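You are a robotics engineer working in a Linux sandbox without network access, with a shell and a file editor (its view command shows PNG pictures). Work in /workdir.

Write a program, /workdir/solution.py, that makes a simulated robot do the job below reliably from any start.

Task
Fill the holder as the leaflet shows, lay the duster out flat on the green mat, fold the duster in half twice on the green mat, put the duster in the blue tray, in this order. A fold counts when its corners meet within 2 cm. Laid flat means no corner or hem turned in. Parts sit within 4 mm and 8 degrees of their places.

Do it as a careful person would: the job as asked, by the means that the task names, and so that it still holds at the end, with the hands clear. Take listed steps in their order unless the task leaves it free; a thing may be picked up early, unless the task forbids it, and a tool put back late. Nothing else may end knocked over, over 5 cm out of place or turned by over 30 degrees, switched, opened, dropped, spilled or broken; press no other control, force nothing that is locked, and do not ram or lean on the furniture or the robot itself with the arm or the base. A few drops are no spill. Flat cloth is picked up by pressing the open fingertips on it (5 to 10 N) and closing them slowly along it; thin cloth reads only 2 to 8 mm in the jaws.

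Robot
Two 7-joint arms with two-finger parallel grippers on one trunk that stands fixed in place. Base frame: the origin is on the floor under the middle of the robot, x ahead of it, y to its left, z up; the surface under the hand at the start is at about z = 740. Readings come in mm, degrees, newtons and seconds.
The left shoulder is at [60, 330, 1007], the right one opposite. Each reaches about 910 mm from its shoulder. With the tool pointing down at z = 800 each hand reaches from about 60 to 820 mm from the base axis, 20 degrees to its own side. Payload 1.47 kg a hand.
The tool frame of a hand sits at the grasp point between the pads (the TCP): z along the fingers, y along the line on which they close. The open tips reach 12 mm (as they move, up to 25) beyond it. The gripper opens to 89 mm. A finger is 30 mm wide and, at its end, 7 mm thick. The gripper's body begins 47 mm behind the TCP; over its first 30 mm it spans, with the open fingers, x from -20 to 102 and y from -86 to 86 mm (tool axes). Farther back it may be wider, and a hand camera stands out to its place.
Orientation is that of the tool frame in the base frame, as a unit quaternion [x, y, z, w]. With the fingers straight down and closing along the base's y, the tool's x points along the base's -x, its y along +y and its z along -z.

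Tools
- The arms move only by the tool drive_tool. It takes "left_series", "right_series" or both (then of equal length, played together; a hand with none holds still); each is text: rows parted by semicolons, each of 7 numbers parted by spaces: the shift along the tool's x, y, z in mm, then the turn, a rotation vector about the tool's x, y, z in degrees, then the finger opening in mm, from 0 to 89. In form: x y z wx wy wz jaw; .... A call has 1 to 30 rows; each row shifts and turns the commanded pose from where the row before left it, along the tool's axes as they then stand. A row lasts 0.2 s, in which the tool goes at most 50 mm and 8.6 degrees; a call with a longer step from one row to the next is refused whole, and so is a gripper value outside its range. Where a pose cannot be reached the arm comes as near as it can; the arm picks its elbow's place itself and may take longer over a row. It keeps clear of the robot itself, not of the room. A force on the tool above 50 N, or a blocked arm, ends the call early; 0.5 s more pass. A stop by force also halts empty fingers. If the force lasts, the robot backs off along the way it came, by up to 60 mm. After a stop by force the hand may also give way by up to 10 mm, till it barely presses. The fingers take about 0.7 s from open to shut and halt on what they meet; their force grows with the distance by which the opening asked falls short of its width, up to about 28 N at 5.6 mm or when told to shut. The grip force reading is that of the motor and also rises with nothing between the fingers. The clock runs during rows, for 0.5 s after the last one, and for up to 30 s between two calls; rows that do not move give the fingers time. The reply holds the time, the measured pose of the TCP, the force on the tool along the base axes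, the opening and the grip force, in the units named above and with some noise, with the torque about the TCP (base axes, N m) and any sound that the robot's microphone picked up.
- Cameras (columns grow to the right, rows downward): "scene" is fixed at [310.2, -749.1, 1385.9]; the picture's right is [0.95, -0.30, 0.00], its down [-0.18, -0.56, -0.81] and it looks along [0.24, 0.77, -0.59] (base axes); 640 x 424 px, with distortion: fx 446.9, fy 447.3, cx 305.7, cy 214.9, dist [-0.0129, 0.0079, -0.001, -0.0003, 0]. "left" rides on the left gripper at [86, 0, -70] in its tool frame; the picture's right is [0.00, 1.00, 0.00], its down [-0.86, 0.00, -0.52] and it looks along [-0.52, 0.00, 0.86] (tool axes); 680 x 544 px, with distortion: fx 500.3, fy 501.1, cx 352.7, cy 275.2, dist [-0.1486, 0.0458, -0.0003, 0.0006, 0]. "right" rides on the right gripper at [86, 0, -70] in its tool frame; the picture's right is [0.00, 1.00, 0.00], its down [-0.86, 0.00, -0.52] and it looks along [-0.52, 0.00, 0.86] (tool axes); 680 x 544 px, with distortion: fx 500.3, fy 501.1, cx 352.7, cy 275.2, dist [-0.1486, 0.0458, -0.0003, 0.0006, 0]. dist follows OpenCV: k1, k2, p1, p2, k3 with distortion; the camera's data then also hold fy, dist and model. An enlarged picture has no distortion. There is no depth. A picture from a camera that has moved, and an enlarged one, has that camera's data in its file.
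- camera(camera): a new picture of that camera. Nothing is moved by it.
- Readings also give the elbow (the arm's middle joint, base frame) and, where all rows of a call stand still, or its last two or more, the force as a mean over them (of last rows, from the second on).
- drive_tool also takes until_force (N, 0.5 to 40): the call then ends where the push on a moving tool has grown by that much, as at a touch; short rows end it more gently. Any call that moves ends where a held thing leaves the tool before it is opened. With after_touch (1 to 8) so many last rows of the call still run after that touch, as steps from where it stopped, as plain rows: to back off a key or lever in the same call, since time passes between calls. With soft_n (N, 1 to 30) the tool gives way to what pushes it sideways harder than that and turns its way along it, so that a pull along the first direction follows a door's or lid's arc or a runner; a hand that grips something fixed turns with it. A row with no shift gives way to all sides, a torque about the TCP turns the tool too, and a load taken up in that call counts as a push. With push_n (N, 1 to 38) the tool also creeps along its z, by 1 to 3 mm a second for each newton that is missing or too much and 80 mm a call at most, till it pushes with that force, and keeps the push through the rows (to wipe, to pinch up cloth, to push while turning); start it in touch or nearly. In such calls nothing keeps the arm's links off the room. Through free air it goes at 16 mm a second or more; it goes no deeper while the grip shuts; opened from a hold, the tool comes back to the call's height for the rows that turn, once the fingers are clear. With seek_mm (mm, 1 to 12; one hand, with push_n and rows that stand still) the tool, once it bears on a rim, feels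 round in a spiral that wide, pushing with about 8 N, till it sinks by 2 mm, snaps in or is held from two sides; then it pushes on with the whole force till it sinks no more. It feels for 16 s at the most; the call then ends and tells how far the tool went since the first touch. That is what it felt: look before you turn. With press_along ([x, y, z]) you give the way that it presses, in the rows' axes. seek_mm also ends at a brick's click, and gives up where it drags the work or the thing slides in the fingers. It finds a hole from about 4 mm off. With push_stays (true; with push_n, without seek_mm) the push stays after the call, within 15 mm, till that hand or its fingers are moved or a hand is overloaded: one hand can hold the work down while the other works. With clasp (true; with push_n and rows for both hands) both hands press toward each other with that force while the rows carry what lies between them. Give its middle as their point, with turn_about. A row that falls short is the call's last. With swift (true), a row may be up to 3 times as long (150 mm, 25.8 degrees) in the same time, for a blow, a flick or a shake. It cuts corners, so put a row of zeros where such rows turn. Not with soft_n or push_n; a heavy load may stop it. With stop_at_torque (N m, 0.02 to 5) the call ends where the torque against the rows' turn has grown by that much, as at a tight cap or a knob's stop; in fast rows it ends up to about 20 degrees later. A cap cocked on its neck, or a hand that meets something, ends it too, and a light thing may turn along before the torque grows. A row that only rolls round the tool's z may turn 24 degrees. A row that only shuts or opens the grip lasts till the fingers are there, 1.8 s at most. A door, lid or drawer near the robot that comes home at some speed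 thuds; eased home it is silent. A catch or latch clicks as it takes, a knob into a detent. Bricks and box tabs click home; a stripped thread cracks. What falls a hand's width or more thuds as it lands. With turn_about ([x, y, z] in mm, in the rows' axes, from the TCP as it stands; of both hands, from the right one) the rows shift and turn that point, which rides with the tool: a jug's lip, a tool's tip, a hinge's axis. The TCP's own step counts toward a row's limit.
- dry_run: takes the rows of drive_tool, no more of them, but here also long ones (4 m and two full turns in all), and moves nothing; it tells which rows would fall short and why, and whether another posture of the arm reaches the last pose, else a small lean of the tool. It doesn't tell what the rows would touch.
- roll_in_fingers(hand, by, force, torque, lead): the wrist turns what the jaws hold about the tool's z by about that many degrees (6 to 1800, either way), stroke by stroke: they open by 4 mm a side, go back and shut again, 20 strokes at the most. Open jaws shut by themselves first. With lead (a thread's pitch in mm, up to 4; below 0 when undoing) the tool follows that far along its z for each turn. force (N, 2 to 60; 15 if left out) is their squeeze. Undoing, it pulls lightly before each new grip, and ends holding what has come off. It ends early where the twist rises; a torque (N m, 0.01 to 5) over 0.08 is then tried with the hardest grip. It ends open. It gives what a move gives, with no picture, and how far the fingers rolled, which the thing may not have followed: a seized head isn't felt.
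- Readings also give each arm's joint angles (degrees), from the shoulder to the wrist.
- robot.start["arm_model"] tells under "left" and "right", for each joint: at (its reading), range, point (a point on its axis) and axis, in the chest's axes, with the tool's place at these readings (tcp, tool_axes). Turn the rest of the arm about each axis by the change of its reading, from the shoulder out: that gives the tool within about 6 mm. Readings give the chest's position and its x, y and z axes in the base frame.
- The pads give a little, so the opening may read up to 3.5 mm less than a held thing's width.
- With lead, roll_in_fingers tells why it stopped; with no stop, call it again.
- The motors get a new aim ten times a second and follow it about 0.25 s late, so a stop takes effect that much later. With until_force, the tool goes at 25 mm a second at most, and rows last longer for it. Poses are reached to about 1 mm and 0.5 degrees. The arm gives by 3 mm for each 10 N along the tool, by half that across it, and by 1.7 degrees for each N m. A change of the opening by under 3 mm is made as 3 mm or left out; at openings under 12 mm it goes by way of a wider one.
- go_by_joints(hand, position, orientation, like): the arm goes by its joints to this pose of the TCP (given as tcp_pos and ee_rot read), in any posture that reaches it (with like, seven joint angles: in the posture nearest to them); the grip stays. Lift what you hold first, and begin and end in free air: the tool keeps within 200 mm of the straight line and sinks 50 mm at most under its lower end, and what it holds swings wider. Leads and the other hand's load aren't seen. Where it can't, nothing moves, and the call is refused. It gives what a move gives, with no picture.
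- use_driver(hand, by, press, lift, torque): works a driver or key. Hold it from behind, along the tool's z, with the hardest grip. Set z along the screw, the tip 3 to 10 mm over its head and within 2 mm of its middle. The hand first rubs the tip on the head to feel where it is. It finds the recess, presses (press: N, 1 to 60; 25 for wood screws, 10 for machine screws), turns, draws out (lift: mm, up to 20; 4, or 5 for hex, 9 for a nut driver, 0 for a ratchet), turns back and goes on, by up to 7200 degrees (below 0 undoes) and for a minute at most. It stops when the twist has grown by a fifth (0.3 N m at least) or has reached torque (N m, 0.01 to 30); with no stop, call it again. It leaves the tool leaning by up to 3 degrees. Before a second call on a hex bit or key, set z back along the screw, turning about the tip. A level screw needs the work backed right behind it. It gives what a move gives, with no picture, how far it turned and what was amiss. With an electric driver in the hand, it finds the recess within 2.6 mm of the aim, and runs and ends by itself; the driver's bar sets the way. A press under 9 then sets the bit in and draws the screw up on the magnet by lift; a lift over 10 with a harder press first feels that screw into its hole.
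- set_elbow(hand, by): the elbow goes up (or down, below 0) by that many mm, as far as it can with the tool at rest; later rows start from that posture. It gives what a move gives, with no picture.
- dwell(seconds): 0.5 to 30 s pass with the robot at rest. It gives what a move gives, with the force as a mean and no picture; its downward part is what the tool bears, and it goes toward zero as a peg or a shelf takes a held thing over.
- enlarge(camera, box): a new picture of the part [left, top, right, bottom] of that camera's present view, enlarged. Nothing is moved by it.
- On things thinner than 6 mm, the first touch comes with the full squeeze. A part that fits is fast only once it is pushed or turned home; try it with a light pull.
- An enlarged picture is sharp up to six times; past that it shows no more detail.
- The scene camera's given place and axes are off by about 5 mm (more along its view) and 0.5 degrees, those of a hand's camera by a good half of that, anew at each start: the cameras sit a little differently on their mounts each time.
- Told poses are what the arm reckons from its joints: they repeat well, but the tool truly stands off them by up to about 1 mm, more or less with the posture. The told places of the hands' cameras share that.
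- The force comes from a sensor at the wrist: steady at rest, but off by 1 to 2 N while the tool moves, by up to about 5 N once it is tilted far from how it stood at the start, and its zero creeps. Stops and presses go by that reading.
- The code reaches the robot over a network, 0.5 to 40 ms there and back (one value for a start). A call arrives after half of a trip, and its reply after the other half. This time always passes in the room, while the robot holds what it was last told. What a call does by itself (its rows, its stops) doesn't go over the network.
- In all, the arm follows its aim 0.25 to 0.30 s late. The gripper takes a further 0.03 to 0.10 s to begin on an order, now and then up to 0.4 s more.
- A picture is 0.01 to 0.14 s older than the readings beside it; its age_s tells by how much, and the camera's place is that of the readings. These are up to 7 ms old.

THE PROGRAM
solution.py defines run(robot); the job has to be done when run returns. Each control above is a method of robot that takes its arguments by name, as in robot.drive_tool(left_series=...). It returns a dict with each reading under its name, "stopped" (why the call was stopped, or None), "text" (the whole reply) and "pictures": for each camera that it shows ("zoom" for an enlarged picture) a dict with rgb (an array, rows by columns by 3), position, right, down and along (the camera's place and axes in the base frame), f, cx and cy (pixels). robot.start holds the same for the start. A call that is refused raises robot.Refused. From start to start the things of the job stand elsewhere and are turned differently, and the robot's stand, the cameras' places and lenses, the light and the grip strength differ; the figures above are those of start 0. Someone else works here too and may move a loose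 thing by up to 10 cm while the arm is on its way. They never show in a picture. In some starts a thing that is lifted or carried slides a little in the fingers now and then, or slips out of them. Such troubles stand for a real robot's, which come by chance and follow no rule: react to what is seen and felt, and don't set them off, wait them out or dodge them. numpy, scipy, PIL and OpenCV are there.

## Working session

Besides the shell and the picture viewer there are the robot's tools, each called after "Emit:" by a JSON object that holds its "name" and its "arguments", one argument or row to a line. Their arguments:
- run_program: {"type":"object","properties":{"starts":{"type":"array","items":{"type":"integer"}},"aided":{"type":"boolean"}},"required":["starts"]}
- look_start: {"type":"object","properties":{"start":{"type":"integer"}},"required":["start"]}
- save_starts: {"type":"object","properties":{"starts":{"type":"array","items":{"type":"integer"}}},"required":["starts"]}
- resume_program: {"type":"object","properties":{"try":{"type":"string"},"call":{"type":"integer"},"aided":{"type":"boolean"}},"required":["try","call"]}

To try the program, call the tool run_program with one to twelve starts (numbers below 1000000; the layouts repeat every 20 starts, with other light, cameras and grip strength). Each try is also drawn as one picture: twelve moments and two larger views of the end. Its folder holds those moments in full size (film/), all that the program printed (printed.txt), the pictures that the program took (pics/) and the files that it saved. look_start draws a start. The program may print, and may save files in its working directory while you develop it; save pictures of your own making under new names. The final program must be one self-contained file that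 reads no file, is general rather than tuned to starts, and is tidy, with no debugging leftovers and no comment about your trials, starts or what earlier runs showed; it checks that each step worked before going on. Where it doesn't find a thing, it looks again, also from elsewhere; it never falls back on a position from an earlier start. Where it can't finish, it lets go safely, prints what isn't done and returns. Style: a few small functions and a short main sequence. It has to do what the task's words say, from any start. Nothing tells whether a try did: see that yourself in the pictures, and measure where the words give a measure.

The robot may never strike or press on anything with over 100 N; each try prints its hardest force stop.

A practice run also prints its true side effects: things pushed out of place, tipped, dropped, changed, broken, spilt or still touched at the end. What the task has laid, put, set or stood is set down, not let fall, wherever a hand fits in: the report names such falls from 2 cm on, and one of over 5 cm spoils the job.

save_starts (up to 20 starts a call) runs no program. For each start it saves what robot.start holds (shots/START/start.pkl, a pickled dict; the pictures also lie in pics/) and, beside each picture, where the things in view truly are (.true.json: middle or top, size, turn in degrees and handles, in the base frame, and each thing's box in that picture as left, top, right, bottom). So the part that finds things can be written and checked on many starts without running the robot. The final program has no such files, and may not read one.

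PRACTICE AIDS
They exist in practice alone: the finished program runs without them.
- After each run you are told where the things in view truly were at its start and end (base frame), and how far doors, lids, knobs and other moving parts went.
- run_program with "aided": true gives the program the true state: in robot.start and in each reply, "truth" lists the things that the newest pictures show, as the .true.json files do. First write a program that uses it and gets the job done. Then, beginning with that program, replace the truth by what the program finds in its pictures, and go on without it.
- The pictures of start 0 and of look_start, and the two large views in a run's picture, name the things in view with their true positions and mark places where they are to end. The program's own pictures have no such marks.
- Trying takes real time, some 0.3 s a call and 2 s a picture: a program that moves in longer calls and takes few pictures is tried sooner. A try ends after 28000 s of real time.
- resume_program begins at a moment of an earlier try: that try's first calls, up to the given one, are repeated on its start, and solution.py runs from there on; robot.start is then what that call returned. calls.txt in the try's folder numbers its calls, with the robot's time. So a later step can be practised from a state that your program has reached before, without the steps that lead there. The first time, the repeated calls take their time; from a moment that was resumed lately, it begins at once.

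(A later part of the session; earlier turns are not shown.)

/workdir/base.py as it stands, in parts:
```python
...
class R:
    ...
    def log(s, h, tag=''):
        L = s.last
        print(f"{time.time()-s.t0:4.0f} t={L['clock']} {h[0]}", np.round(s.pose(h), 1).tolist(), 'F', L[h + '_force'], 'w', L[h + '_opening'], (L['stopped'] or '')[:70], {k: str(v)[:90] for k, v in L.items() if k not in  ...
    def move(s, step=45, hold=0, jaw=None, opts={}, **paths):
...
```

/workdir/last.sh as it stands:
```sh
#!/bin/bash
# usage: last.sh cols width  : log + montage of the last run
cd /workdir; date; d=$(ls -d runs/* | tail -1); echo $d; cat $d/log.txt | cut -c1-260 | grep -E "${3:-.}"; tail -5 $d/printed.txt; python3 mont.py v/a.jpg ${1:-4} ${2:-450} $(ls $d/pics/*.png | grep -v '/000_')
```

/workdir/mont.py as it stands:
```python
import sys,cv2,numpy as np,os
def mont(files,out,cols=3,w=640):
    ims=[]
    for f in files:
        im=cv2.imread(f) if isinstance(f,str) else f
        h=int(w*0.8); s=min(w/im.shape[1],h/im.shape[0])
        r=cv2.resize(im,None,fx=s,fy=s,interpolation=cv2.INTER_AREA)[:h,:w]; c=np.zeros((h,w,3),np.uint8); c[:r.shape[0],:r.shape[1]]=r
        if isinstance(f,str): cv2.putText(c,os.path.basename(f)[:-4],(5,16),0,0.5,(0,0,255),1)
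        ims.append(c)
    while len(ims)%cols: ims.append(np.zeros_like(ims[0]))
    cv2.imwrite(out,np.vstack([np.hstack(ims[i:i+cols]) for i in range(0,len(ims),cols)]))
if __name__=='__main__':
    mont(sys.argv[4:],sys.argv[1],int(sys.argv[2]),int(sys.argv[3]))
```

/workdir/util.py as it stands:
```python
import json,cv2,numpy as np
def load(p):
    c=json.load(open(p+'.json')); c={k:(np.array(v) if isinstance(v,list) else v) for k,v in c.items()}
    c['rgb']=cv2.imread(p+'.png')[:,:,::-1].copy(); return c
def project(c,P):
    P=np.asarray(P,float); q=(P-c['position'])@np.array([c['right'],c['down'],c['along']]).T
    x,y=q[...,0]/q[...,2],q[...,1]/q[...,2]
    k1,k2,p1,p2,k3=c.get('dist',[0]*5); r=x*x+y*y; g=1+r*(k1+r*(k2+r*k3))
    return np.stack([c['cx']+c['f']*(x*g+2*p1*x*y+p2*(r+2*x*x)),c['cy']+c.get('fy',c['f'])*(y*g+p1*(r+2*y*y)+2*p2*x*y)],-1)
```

Emit:
{"name": "run_program", "arguments": {
  "starts": [0,1,2,3,4,5,6,7,8,9,10,11],
  "aided": true
}}

```text
start 0: the program ran to its end; ended at 10 s after 12 calls; force stops 0; side effects: none; picture: runs/005_start0/film.png
truly, at the start (base frame, mm): wooden holder middle [735.0, 40.0, 755.0], turned -109.0 degrees; spray bottle middle [512.0, -22.0, 799.0], turned -138.0 degrees; glue stick middle [481.0, 134.0, 786.0], turned 9.0 degrees; grease pot middle [482.0, 75.0, 766.0], turned 149.0 degrees; oil bottle middle [607.0, -133.0, 791.0], turned 152.0 degrees; nozzle tube middle [577.0, 82.0, 774.0], turned 14.0 degrees; duster middle [469.0, 250.0, 759.0], its own corners [[576.0, 292.0, 756.0], [538.0, 220.0, 758.0], [364.0, 202.0, 741.0], [465.0, 319.0, 741.0]], 24% lying open; green mat top [547.0, 2.0, 742.0], turned -90.0 degrees; blue tray top [491.0, -302.0, 744.0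], turned -92.0 degrees; blue tray middle [491.0, -302.0, 751.0], turned -92.0 degrees
truly, at the end (base frame, mm): wooden holder middle [735.0, 40.0, 755.0], turned -109.0 degrees; spray bottle middle [512.0, -22.0, 799.0], turned -138.0 degrees; glue stick middle [481.0, 134.0, 786.0], turned 9.0 degrees; grease pot middle [482.0, 75.0, 766.0], turned 149.0 degrees; oil bottle middle [607.0, -133.0, 791.0], turned 152.0 degrees; nozzle tube middle [577.0, 82.0, 774.0], turned 14.0 degrees; duster middle [469.0, 250.0, 759.0], its own corners [[576.0, 292.0, 756.0], [538.0, 220.0, 758.0], [364.0, 202.0, 741.0], [465.0, 319.0, 741.0]], 24% lying open; green mat top [547.0, 2.0, 742.0], turned -90.0 degrees; blue tray top [491.0, -302.0, 744.0], turned -92.0 degrees; leaflet middle [946.0, 18.0, 873.0], turned -89.0 degrees; blue tray middle [491.0, -302.0, 751.0], turned -92.0 degrees

start 1: the program ran to its end; ended at 11 s after 12 calls; force stops 0; side effects: none; picture: runs/005_start1/film.png
truly, at the start (base frame, mm): wooden holder middle [645.0, -175.0, 755.0], turned -85.0 degrees; spray bottle middle [596.0, 41.0, 799.0], turned -158.0 degrees; glue stick middle [544.0, 161.0, 786.0], turned -54.0 degrees; grease pot middle [312.0, 103.0, 766.0], turned 0.0 degrees; oil bottle middle [466.0, 25.0, 791.0], turned -143.0 degrees; nozzle tube middle [498.0, -37.0, 774.0], turned -76.0 degrees; duster middle [441.0, 281.0, 758.0], its own corners [[535.0, 306.0, 741.0], [487.0, 243.0, 763.0], [343.0, 231.0, 741.0], [438.0, 368.0, 741.0]], 25% lying open; green mat top [447.0, 2.0, 742.0], turned -90.0 degrees; blue tray top [372.0, -184.0, 746.0], turned -180.0 degrees; blue tray middle [372.0, -184.0, 753.0], turned -180.0 degrees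; leaflet middle [860.0, -62.0, 873.0], turned -88.0 degrees
truly, at the end (base frame, mm): wooden holder middle [645.0, -175.0, 755.0], turned -85.0 degrees; spray bottle middle [596.0, 41.0, 799.0], turned -158.0 degrees; glue stick middle [544.0, 161.0, 786.0], turned -54.0 degrees; grease pot middle [312.0, 103.0, 766.0], turned 0.0 degrees; oil bottle middle [466.0, 25.0, 791.0], turned -143.0 degrees; nozzle tube middle [498.0, -37.0, 774.0], turned -76.0 degrees; duster middle [441.0, 281.0, 758.0], its own corners [[535.0, 306.0, 741.0], [487.0, 243.0, 763.0], [343.0, 231.0, 741.0], [438.0, 368.0, 741.0]], 25% lying open; green mat top [447.0, 2.0, 742.0], turned -90.0 degrees; blue tray top [372.0, -184.0, 746.0], turned -180.0 degrees; blue tray middle [372.0, -184.0, 753.0], turned -180.0 degrees; leaflet middle [860.0, -62.0, 873.0], turned -88.0 degrees

start 2: the program ran to its end; ended at 11 s after 12 calls; force stops 0; side effects: none; picture: runs/005_start2/film.png
truly, at the start (base frame, mm): wooden holder middle [712.0, -310.0, 753.0], turned 84.0 degrees; spray bottle middle [587.0, -272.0, 799.0], turned 106.0 degrees; glue stick middle [379.0, -236.0, 786.0], turned -35.0 degrees; grease pot middle [488.0, -268.0, 766.0], turned 171.0 degrees; oil bottle middle [428.0, -183.0, 791.0], turned -171.0 degrees; nozzle tube middle [599.0, 2.0, 774.0], turned -75.0 degrees; duster middle [506.0, 167.0, 759.0], its own corners [[609.0, 205.0, 751.0], [570.0, 143.0, 752.0], [419.0, 140.0, 742.0], [473.0, 249.0, 741.0]], 23% lying open; green mat top [497.0, -148.0, 742.0], turned -90.0 degrees; blue tray top [496.0, -435.0, 744.0], turned -102.0 degrees; blue tray middle [496.0, -435.0, 751.0], turned -102.0 degrees
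truly, at the end (base frame, mm): wooden holder middle [712.0, -310.0, 753.0], turned 84.0 degrees; spray bottle middle [587.0, -272.0, 799.0], turned 106.0 degrees; glue stick middle [379.0, -236.0, 786.0], turned -35.0 degrees; grease pot middle [488.0, -268.0, 766.0], turned 171.0 degrees; oil bottle middle [428.0, -183.0, 791.0], turned -171.0 degrees; nozzle tube middle [599.0, 2.0, 774.0], turned -75.0 degrees; duster middle [506.0, 167.0, 759.0], its own corners [[609.0, 205.0, 751.0], [570.0, 143.0, 752.0], [419.0, 140.0, 742.0], [473.0, 249.0, 741.0]], 23% lying open; blue tray top [496.0, -435.0, 744.0], turned -102.0 degrees; blue tray middle [496.0, -435.0, 751.0], turned -102.0 degrees; leaflet middle [903.0, -114.0, 873.0], turned -91.0 degrees

start 3: the program ran to its end; ended at 11 s after 12 calls; force stops 0; side effects: none; picture: runs/005_start3/film.png
truly, at the start (base frame, mm): wooden holder middle [716.0, -7.0, 753.0], turned -84.0 degrees; spray bottle middle [468.0, 69.0, 799.0], turned -14.0 degrees; glue stick middle [553.0, -25.0, 786.0], turned -6.0 degrees; grease pot middle [505.0, -101.0, 766.0], turned -39.0 degrees; oil bottle middle [363.0, 134.0, 790.0], turned -144.0 degrees; nozzle tube middle [641.0, 97.0, 774.0], turned -147.0 degrees; duster middle [498.0, 218.0, 758.0], its own corners [[581.0, 281.0, 741.0], [567.0, 190.0, 757.0], [416.0, 181.0, 742.0], [417.0, 275.0, 745.0]], 25% lying open; green mat top [497.0, -48.0, 742.0], turned -90.0 degrees; blue tray top [574.0, -269.0, 745.0], turned -175.0 degrees; blue tray middle [574.0, -269.0, 752.0], turned -175.0 degrees
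truly, at the end (base frame, mm): wooden holder middle [716.0, -7.0, 753.0], turned -84.0 degrees; spray bottle middle [468.0, 69.0, 799.0], turned -14.0 degrees; glue stick middle [553.0, -25.0, 786.0], turned -6.0 degrees; grease pot middle [505.0, -101.0, 766.0], turned -39.0 degrees; oil bottle middle [363.0, 134.0, 790.0], turned -144.0 degrees; nozzle tube middle [641.0, 97.0, 774.0], turned -147.0 degrees; duster middle [498.0, 218.0, 758.0], its own corners [[581.0, 281.0, 741.0], [567.0, 190.0, 757.0], [416.0, 181.0, 742.0], [417.0, 275.0, 745.0]], 25% lying open; green mat top [497.0, -48.0, 742.0], turned -90.0 degrees; blue tray top [574.0, -269.0, 745.0], turned -175.0 degrees; leaflet middle [905.0, -140.0, 873.0], turned -93.0 degrees; blue tray middle [574.0, -269.0, 752.0], turned -175.0 degrees

start 4: the program ran to its end; ended at 11 s after 12 calls; force stops 0; side effects: none; picture: runs/005_start4/film.png
truly, at the start (base frame, mm): wooden holder middle [714.0, -63.0, 753.0], turned -91.0 degrees; spray bottle middle [408.0, -44.0, 799.0], turned 8.0 degrees; glue stick middle [516.0, -1.0, 786.0], turned 122.0 degrees; grease pot middle [472.0, 84.0, 766.0], turned 133.0 degrees; oil bottle middle [512.0, -69.0, 791.0], turned 103.0 degrees; nozzle tube middle [342.0, 30.0, 774.0], turned -104.0 degrees; duster middle [462.0, 377.0, 758.0], its own corners [[560.0, 432.0, 741.0], [527.0, 371.0, 775.0], [385.0, 333.0, 741.0], [382.0, 424.0, 755.0]], 23% lying open; green mat top [447.0, 52.0, 742.0], turned -90.0 degrees; blue tray top [418.0, -242.0, 744.0], turned -96.0 degrees; blue tray middle [418.0, -242.0, 751.0], turned -96.0 degrees
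truly, at the end (base frame, mm): wooden holder middle [714.0, -63.0, 753.0], turned -91.0 degrees; spray bottle middle [408.0, -44.0, 799.0], turned 8.0 degrees; glue stick middle [516.0, -1.0, 786.0], turned 122.0 degrees; grease pot middle [472.0, 84.0, 766.0], turned 133.0 degrees; oil bottle middle [512.0, -69.0, 791.0], turned 103.0 degrees; nozzle tube middle [342.0, 30.0, 774.0], turned -104.0 degrees; duster middle [462.0, 377.0, 758.0], its own corners [[560.0, 432.0, 741.0], [527.0, 371.0, 775.0], [385.0, 333.0, 741.0], [382.0, 424.0, 755.0]], 23% lying open; green mat top [447.0, 52.0, 742.0], turned -90.0 degrees; blue tray top [418.0, -242.0, 744.0], turned -96.0 degrees; leaflet middle [868.0, 36.0, 873.0], turned -89.0 degrees; blue tray middle [418.0, -242.0, 751.0], turned -96.0 degrees

start 5: the program ran to its end; ended at 11 s after 12 calls; force stops 0; side effects: none; picture: runs/005_start5/film.png
truly, at the start (base frame, mm): wooden holder middle [708.0, -115.0, 753.0], turned -90.0 degrees; spray bottle middle [499.0, -270.0, 799.0], turned -20.0 degrees; glue stick middle [641.0, -125.0, 786.0], turned -109.0 degrees; grease pot middle [543.0, -6.0, 766.0], turned -28.0 degrees; oil bottle middle [392.0, -138.0, 791.0], turned -173.0 degrees; nozzle tube middle [492.0, -158.0, 774.0], turned 109.0 degrees; duster middle [493.0, 168.0, 757.0], its own corners [[597.0, 199.0, 741.0], [546.0, 137.0, 764.0], [402.0, 113.0, 741.0], [440.0, 248.0, 741.0]], 26% lying open; green mat top [497.0, -148.0, 742.0], turned -90.0 degrees; blue tray top [455.0, -442.0, 744.0], turned -84.0 degrees; blue tray middle [455.0, -442.0, 751.0], turned -84.0 degrees
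truly, at the end (base frame, mm): wooden holder middle [708.0, -115.0, 753.0], turned -90.0 degrees; spray bottle middle [499.0, -270.0, 799.0], turned -20.0 degrees; glue stick middle [641.0, -125.0, 786.0], turned -109.0 degrees; grease pot middle [543.0, -6.0, 766.0], turned -28.0 degrees; oil bottle middle [392.0, -138.0, 791.0], turned -173.0 degrees; nozzle tube middle [492.0, -158.0, 774.0], turned 109.0 degrees; duster middle [493.0, 168.0, 757.0], its own corners [[597.0, 199.0, 741.0], [546.0, 137.0, 764.0], [402.0, 113.0, 741.0], [440.0, 248.0, 741.0]], 26% lying open; green mat top [497.0, -148.0, 742.0], turned -90.0 degrees; blue tray top [455.0, -442.0, 744.0], turned -84.0 degrees; leaflet middle [893.0, -103.0, 873.0], turned -82.0 degrees; blue tray middle [455.0, -442.0, 751.0], turned -84.0 degrees

start 6: the program ran to its end; ended at 10 s after 12 calls; force stops 0; side effects: none; picture: runs/005_start6/film.png
truly, at the start (base frame, mm): wooden holder middle [690.0, -190.0, 755.0], turned 118.0 degrees; spray bottle middle [652.0, 50.0, 799.0], turned -73.0 degrees; glue stick middle [434.0, -146.0, 786.0], turned -84.0 degrees; grease pot middle [517.0, -125.0, 766.0], turned 130.0 degrees; oil bottle middle [532.0, -191.0, 791.0], turned 27.0 degrees; nozzle tube middle [500.0, 81.0, 774.0], turned -56.0 degrees; duster middle [437.0, 279.0, 758.0], its own corners [[526.0, 344.0, 745.0], [500.0, 270.0, 761.0], [356.0, 197.0, 742.0], [407.0, 342.0, 741.0]], 23% lying open; green mat top [497.0, -48.0, 742.0], turned -90.0 degrees; blue tray top [456.0, -364.0, 744.0], turned -91.0 degrees; blue tray middle [456.0, -364.0, 751.0], turned -91.0 degrees
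truly, at the end (base frame, mm): wooden holder middle [690.0, -190.0, 755.0], turned 118.0 degrees; spray bottle middle [652.0, 50.0, 799.0], turned -73.0 degrees; glue stick middle [434.0, -146.0, 786.0], turned -84.0 degrees; grease pot middle [517.0, -125.0, 766.0], turned 130.0 degrees; oil bottle middle [532.0, -191.0, 791.0], turned 27.0 degrees; nozzle tube middle [500.0, 81.0, 774.0], turned -56.0 degrees; duster middle [437.0, 279.0, 758.0], its own corners [[526.0, 344.0, 745.0], [500.0, 270.0, 761.0], [356.0, 197.0, 742.0], [407.0, 342.0, 741.0]], 23% lying open; green mat top [497.0, -48.0, 742.0], turned -90.0 degrees; blue tray top [456.0, -364.0, 744.0], turned -91.0 degrees; blue tray middle [456.0, -364.0, 751.0], turned -91.0 degrees; leaflet middle [912.0, -102.0, 873.0], turned -93.0 degrees

start 7: the program ran to its end; ended at 11 s after 12 calls; force stops 0; side effects: none; picture: runs/005_start7/film.png
truly, at the start (base frame, mm): wooden holder middle [558.0, 95.0, 755.0], turned -83.0 degrees; spray bottle middle [392.0, -102.0, 799.0], turned -12.0 degrees; glue stick middle [318.0, -52.0, 786.0], turned 144.0 degrees; grease pot middle [339.0, 52.0, 766.0], turned -101.0 degrees; oil bottle middle [433.0, -170.0, 791.0], turned -95.0 degrees; nozzle tube middle [532.0, -134.0, 774.0], turned -4.0 degrees; duster middle [359.0, 206.0, 758.0], its own corners [[463.0, 247.0, 741.0], [430.0, 183.0, 755.0], [283.0, 197.0, 742.0], [284.0, 265.0, 748.0]], 23% lying open; green mat top [397.0, -98.0, 742.0], turned -90.0 degrees; blue tray top [430.0, -371.0, 744.0], turned -89.0 degrees; blue tray middle [430.0, -371.0, 751.0], turned -89.0 degrees; leaflet middle [753.0, -104.0, 873.0], turned -89.0 degrees
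truly, at the end (base frame, mm): wooden holder middle [558.0, 95.0, 755.0], turned -83.0 degrees; spray bottle middle [392.0, -102.0, 799.0], turned -12.0 degrees; glue stick middle [318.0, -52.0, 786.0], turned 144.0 degrees; grease pot middle [339.0, 52.0, 766.0], turned -101.0 degrees; oil bottle middle [433.0, -170.0, 791.0], turned -95.0 degrees; nozzle tube middle [532.0, -134.0, 774.0], turned -4.0 degrees; duster middle [359.0, 206.0, 758.0], its own corners [[463.0, 247.0, 741.0], [430.0, 183.0, 755.0], [283.0, 197.0, 742.0], [284.0, 265.0, 748.0]], 23% lying open; leaflet middle [753.0, -104.0, 873.0], turned -89.0 degrees; blue tray middle [430.0, -371.0, 751.0], turned -89.0 degrees

start 8: the program ran to its end; ended at 11 s after 12 calls; force stops 0; side effects: none; picture: runs/005_start8/film.png
truly, at the start (base frame, mm): wooden holder middle [639.0, 128.0, 755.0], turned 120.0 degrees; spray bottle middle [491.0, -40.0, 799.0], turned 121.0 degrees; glue stick middle [359.0, 94.0, 786.0], turned 10.0 degrees; grease pot middle [468.0, 77.0, 766.0], turned 24.0 degrees; oil bottle middle [432.0, -119.0, 791.0], turned 177.0 degrees; nozzle tube middle [590.0, -138.0, 774.0], turned -81.0 degrees; duster middle [400.0, 218.0, 760.0], its own corners [[506.0, 271.0, 744.0], [470.0, 199.0, 761.0], [308.0, 176.0, 743.0], [311.0, 267.0, 749.0]], 25% lying open; green mat top [447.0, 2.0, 742.0], turned -90.0 degrees; blue tray top [525.0, -292.0, 744.0], turned -85.0 degrees; blue tray middle [525.0, -292.0, 751.0], turned -85.0 degrees
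truly, at the end (base frame, mm): wooden holder middle [639.0, 128.0, 755.0], turned 120.0 degrees; spray bottle middle [491.0, -40.0, 799.0], turned 121.0 degrees; glue stick middle [359.0, 94.0, 786.0], turned 10.0 degrees; grease pot middle [468.0, 77.0, 766.0], turned 24.0 degrees; oil bottle middle [432.0, -119.0, 791.0], turned 177.0 degrees; nozzle tube middle [590.0, -138.0, 774.0], turned -81.0 degrees; duster middle [400.0, 218.0, 760.0], its own corners [[506.0, 271.0, 744.0], [470.0, 199.0, 761.0], [308.0, 176.0, 743.0], [311.0, 267.0, 749.0]], 25% lying open; green mat top [447.0, 2.0, 742.0], turned -90.0 degrees; blue tray top [525.0, -292.0, 744.0], turned -85.0 degrees; blue tray middle [525.0, -292.0, 751.0], turned -85.0 degrees; leaflet middle [868.0, 44.0, 873.0], turned -91.0 degrees

start 9: the program ran to its end; ended at 11 s after 12 calls; force stops 0; side effects: none; picture: runs/005_start9/film.png
truly, at the start (base frame, mm): wooden holder middle [745.0, -141.0, 755.0], turned 102.0 degrees; spray bottle middle [504.0, 182.0, 799.0], turned -51.0 degrees; glue stick middle [477.0, -7.0, 786.0], turned -138.0 degrees; grease pot middle [543.0, -89.0, 766.0], turned 85.0 degrees; oil bottle middle [581.0, 118.0, 791.0], turned 139.0 degrees; nozzle tube middle [543.0, 47.0, 774.0], turned -145.0 degrees; duster middle [529.0, 362.0, 760.0], its own corners [[630.0, 409.0, 754.0], [583.0, 338.0, 770.0], [446.0, 305.0, 742.0], [484.0, 437.0, 741.0]], 24% lying open; green mat top [547.0, 52.0, 742.0], turned -90.0 degrees; blue tray top [523.0, -245.0, 744.0], turned -90.0 degrees; blue tray middle [523.0, -245.0, 751.0], turned -90.0 degrees
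truly, at the end (base frame, mm): wooden holder middle [745.0, -141.0, 755.0], turned 102.0 degrees; spray bottle middle [504.0, 182.0, 799.0], turned -51.0 degrees; glue stick middle [477.0, -7.0, 786.0], turned -138.0 degrees; grease pot middle [543.0, -89.0, 766.0], turned 85.0 degrees; oil bottle middle [581.0, 118.0, 791.0], turned 139.0 degrees; nozzle tube middle [543.0, 47.0, 774.0], turned -145.0 degrees; duster middle [529.0, 362.0, 760.0], its own corners [[630.0, 409.0, 754.0], [583.0, 338.0, 770.0], [446.0, 305.0, 742.0], [484.0, 437.0, 741.0]], 24% lying open; green mat top [547.0, 52.0, 742.0], turned -90.0 degrees; blue tray top [523.0, -245.0, 744.0], turned -90.0 degrees; blue tray middle [523.0, -245.0, 751.0], turned -90.0 degrees; leaflet middle [938.0, 31.0, 873.0], turned -90.0 degrees

start 10: the program ran to its end; ended at 10 s after 12 calls; force stops 0; side effects: none; picture: runs/005_start10/film.png
truly, at the start (base frame, mm): wooden holder middle [657.0, 242.0, 755.0], turned 91.0 degrees; spray bottle middle [544.0, 30.0, 799.0], turned -5.0 degrees; glue stick middle [601.0, -8.0, 786.0], turned -28.0 degrees; grease pot middle [539.0, -52.0, 766.0], turned 179.0 degrees; oil bottle middle [701.0, -60.0, 791.0], turned 166.0 degrees; nozzle tube middle [586.0, 90.0, 774.0], turned -108.0 degrees; duster middle [490.0, 299.0, 756.0], its own corners [[583.0, 331.0, 741.0], [539.0, 268.0, 769.0], [398.0, 242.0, 741.0], [433.0, 376.0, 742.0]], 26% lying open; green mat top [547.0, 52.0, 742.0], turned -90.0 degrees; blue tray top [521.0, -259.0, 744.0], turned -94.0 degrees; blue tray middle [521.0, -259.0, 751.0], turned -94.0 degrees
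truly, at the end (base frame, mm): wooden holder middle [657.0, 242.0, 755.0], turned 91.0 degrees; spray bottle middle [544.0, 30.0, 799.0], turned -5.0 degrees; glue stick middle [601.0, -8.0, 786.0], turned -28.0 degrees; grease pot middle [539.0, -52.0, 766.0], turned 179.0 degrees; oil bottle middle [701.0, -60.0, 791.0], turned 166.0 degrees; nozzle tube middle [586.0, 90.0, 774.0], turned -108.0 degrees; duster middle [490.0, 299.0, 756.0], its own corners [[583.0, 331.0, 741.0], [539.0, 268.0, 769.0], [398.0, 242.0, 741.0], [433.0, 376.0, 742.0]], 26% lying open; green mat top [547.0, 52.0, 742.0], turned -90.0 degrees; blue tray top [521.0, -259.0, 744.0], turned -94.0 degrees; blue tray middle [521.0, -259.0, 751.0], turned -94.0 degrees; leaflet middle [947.0, 80.0, 873.0], turned -92.0 degrees

start 11: the program ran to its end; ended at 11 s after 12 calls; force stops 0; side effects: none; picture: runs/005_start11/film.png
truly, at the start (base frame, mm): wooden holder middle [635.0, -68.0, 755.0], turned 79.0 degrees; spray bottle middle [449.0, -106.0, 799.0], turned 159.0 degrees; glue stick middle [520.0, -19.0, 786.0], turned -121.0 degrees; grease pot middle [459.0, -209.0, 766.0], turned -167.0 degrees; oil bottle middle [356.0, -137.0, 791.0], turned 180.0 degrees; nozzle tube middle [361.0, -195.0, 774.0], turned 28.0 degrees; duster middle [374.0, 212.0, 758.0], its own corners [[481.0, 246.0, 742.0], [426.0, 178.0, 769.0], [281.0, 175.0, 742.0], [311.0, 282.0, 747.0]], 25% lying open; green mat top [447.0, -98.0, 742.0], turned -90.0 degrees; blue tray top [433.0, -379.0, 744.0], turned -88.0 degrees; blue tray middle [433.0, -379.0, 751.0], turned -88.0 degrees
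truly, at the end (base frame, mm): wooden holder middle [635.0, -68.0, 755.0], turned 79.0 degrees; spray bottle middle [449.0, -106.0, 799.0], turned 159.0 degrees; glue stick middle [520.0, -19.0, 786.0], turned -121.0 degrees; grease pot middle [459.0, -209.0, 766.0], turned -167.0 degrees; oil bottle middle [356.0, -137.0, 791.0], turned 180.0 degrees; nozzle tube middle [361.0, -195.0, 774.0], turned 28.0 degrees; duster middle [374.0, 212.0, 758.0], its own corners [[481.0, 246.0, 742.0], [426.0, 178.0, 769.0], [281.0, 175.0, 742.0], [311.0, 282.0, 747.0]], 25% lying open; green mat top [447.0, -98.0, 742.0], turned -90.0 degrees; blue tray top [433.0, -379.0, 744.0], turned -88.0 degrees; leaflet middle [846.0, -107.0, 873.0], turned -90.0 degrees; blue tray middle [433.0, -379.0, 751.0], turned -88.0 degrees
```

```bash
cd /workdir; cat /tmp/top.txt | head -9; ./last.sh 4 450; ls -ld --time-style=full-iso runs/* | awk '{print $7,$9}' | cut -c1-8,19-; tail -qn1 runs/*/log.txt | cut -c1-200
```

```text
top - 01:41:44 up 26 min,  0 users,  load average: 0.00, 0.00, 0.00
Tasks: 79 total, 1 running, 78 sleep, 0 d-sleep, 0 stopped, 0 zombie
%Cpu(s):  0.0 us,  0.0 sy,  0.0 ni,100.0 id,  0.0 wa,  0.0 hi,  0.0 si,  0.0 st 
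MiB Mem :   3984.7 total,   3764.9 free,    260.0 used,    162.6 buff/cache     
MiB Swap:      0.0 total,      0.0 free,      0.0 used.   3724.7 avail Mem 

  PID USER      PR  NI    VIRT    RES    SHR S  %CPU  %MEM     TIME+ COMMAND
    1 root      10 -10   64968  12672   9956 S   0.0   0.3   0:04.68 process_a+
    2 root      20   0       0      0      0 S   0.0   0.0   0:00.00 kthreadd
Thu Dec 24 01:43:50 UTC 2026
runs/005_start9
   4 t=3.2 l [400.2, 257.3, 1145.5, 89.9, -30.8] F [-0.1, -0.1, -0.1] w 88.7  
   4 t=3.2 r [399.9, -257.5, 1145.7, -90.1, -30.9] F [1.2, 1.4, 0.5] w 88.7  
  11 t=6.4 l [482.4, 190.7, 1186.4, 179.9, -31.1] F [-0.1, -0.1, 0.0] w 88.7  
  11 t=6.4 r [482.4, -189.7, 1185.5, -179.9, -30.9] F [0.9, 0.3, 0.2] w 88.7  
  17 t=8.6 l [489.8, 363.3, 955.9, 180.0, -31.0] F [0.3, 0.0, 0.5] w 88.7  
  17 t=8.6 r [497.3, -76.3, 1066.8, -149.7, -20.1] F [0.8, 0.4, 0.3] w 88.7  
  22 t=10.6 l [491.3, 411.7, 955.6, 180.0, -31.0] F [-0.1, 0.2, 0.4] w 88.7  
  22 t=10.6 r [674.5, -145.6, 939.0, -160.0, -44.9] F [1.4, 0.8, 1.0] w 88.7  
01:24:41 runs/002_start0
01:32:01 runs/003_start0
01:40:42 runs/004_start0
01:43:44 runs/005_start0
01:43:46 runs/005_start1
01:42:49 runs/005_start10
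01:43:43 runs/005_start11
01:42:55 runs/005_start2
01:42:52 runs/005_start3
01:42:53 runs/005_start4
01:43:48 runs/005_start5
01:43:45 runs/005_start6
01:42:54 runs/005_start7
01:42:55 runs/005_start8
01:43:42 runs/005_start9
CLOTH  [[545, -191, 763], [554, 74, 749], [593, 159, 761], [447, 18, 743]] open 0.43 top 789.0 sides [266.  94. 204. 232.] {'centre': [531.0, -8.0, 748.0]}
  21 t=10.3 r [664.8, -24.6, 939.8, -160.3, -44.7] F [0.3, -0.4, 0.4] w 88.8  
  23 t=10.8 r [574.9, -179.6, 939.4, -159.7, -44.7] F [-0.6, -0.9, 0.5] w 88.8  
  24 t=10.2 r [586.0, 24.9, 939.6, -159.9, -45.0] F [-0.7, 0.7, 0.6] w 88.8  
  21 t=11.2 r [564.3, -71.6, 940.1, -160.0, -44.8] F [0.0, -0.4, -0.4] w 88.8  
  26 t=10.8 r [642.3, -314.0, 939.0, -159.7, -44.8] F [0.6, -0.7, -0.8] w 88.7  
  24 t=10.7 r [644.4, -55.6, 938.4, -159.7, -44.8] F [0.7, 0.2, 0.4] w 88.7  
  26 t=11.0 r [643.6, -67.6, 939.1, -160.0, -45.0] F [0.0, -0.1, -0.1] w 88.8  
  24 t=10.5 r [637.9, -118.6, 939.2, -160.2, -44.9] F [1.6, -0.3, -0.2] w 88.9  
  22 t=10.4 r [619.3, -193.8, 940.1, -160.1, -45.0] F [1.1, -0.1, 1.5] w 88.9  
  26 t=11.0 r [487.5, -68.0, 939.8, -160.2, -44.8] F [0.2, -0.6, 0.2] w 88.9  
  26 t=11.0 r [569.1, -55.3, 940.9, -160.0, -45.2] F [1.4, 0.7, 0.5] w 88.8  
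  22 t=10.6 r [674.5, -145.6, 939.0, -160.0, -44.9] F [1.4, 0.8, 1.0] w 88.7  
```

View /workdir/v/a.jpg

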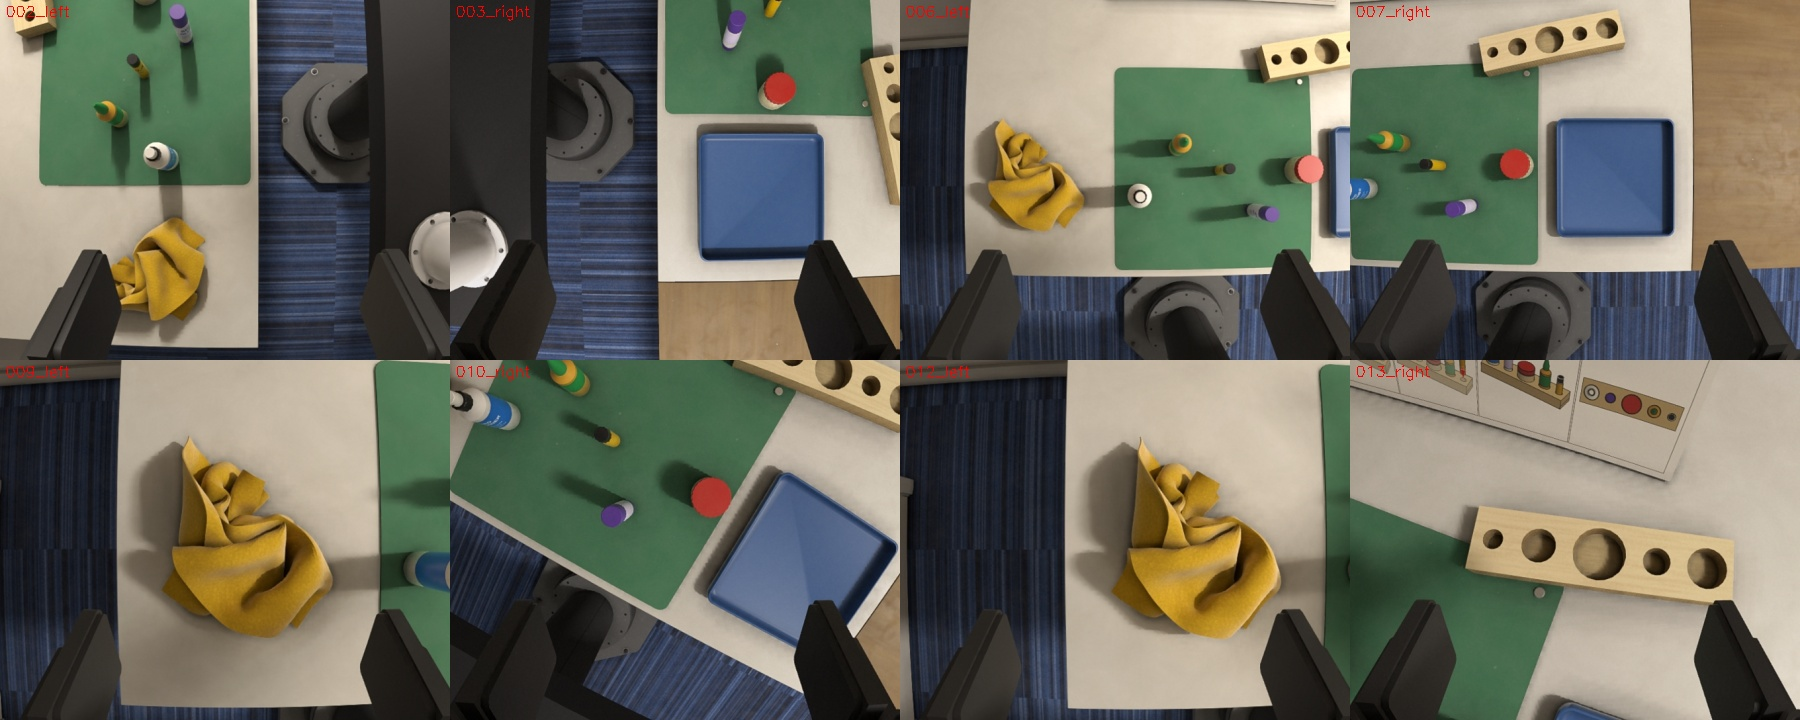

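```bash
cd /workdir && cat > t1.py <<'EOF'
from util import *
import pickle,glob
names=['spray bottle','glue stick','grease pot','oil bottle','nozzle tube']
best={n:[] for n in names}
for i in range(20):
    s=pickle.load(open(f'shots/{i}/start.pkl','rb'))
    T={t['name']:t for t in json.load(open(f'shots/{i}/pics/000_scene.true.json'))['things']}
    for h in ('left','right'):
        c=s['pictures'][h]
        for n in names:
            p=np.array(T[n]['centre']); d=p-c['position']; uv=project(c,p)
            if 30<uv[0]<650 and 30<uv[1]<500 and (uv[1]<330 or 220<uv[0]<500) and d@c['along']>0.7*np.linalg.norm(d):
                best[n].append((np.hypot(*d[:2])/np.linalg.norm(d)**2,i,h,c,p))
rows=[]
for k in range(2):
  out=[]
  for n in names:
    _,i,h,c,p=sorted(best[n],key=lambda t:-t[0])[k]
    d=p-c['position']; u=np.array([d[1],-d[0],0]);u/=np.linalg.norm(u)
    s,t=np.meshgrid(np.arange(-35,35,1/4),np.arange(135,-25,-1/4))
    P=np.array([p[0],p[1],742])+s[...,None]*u+t[...,None]*[0,0,1]
    m=project(c,P).astype(np.float32)
    im=cv2.remap(c['rgb'][:,:,::-1],m[...,0],m[...,1],cv2.INTER_CUBIC)
    for z in range(0,130,10): cv2.line(im,(0,(135-z)*4),(30,(135-z)*4),(0,0,255)); cv2.putText(im,str(z),(30,(135-z)*4+4),0,.35,(0,0,255))
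    cv2.putText(im,'%.2f'%(-d[2]/np.hypot(*d[:2])),(200,20),0,.6,(0,0,255),2)
    out.append(im)
  rows.append(np.hstack(out))
cv2.imwrite('v/a.jpg',np.vstack(rows))
EOF
python3 t1.py; python3 mont.py v/b.jpg 4 480 runs/005_start*/pics/006_left.png
```

```text
(no output)
```

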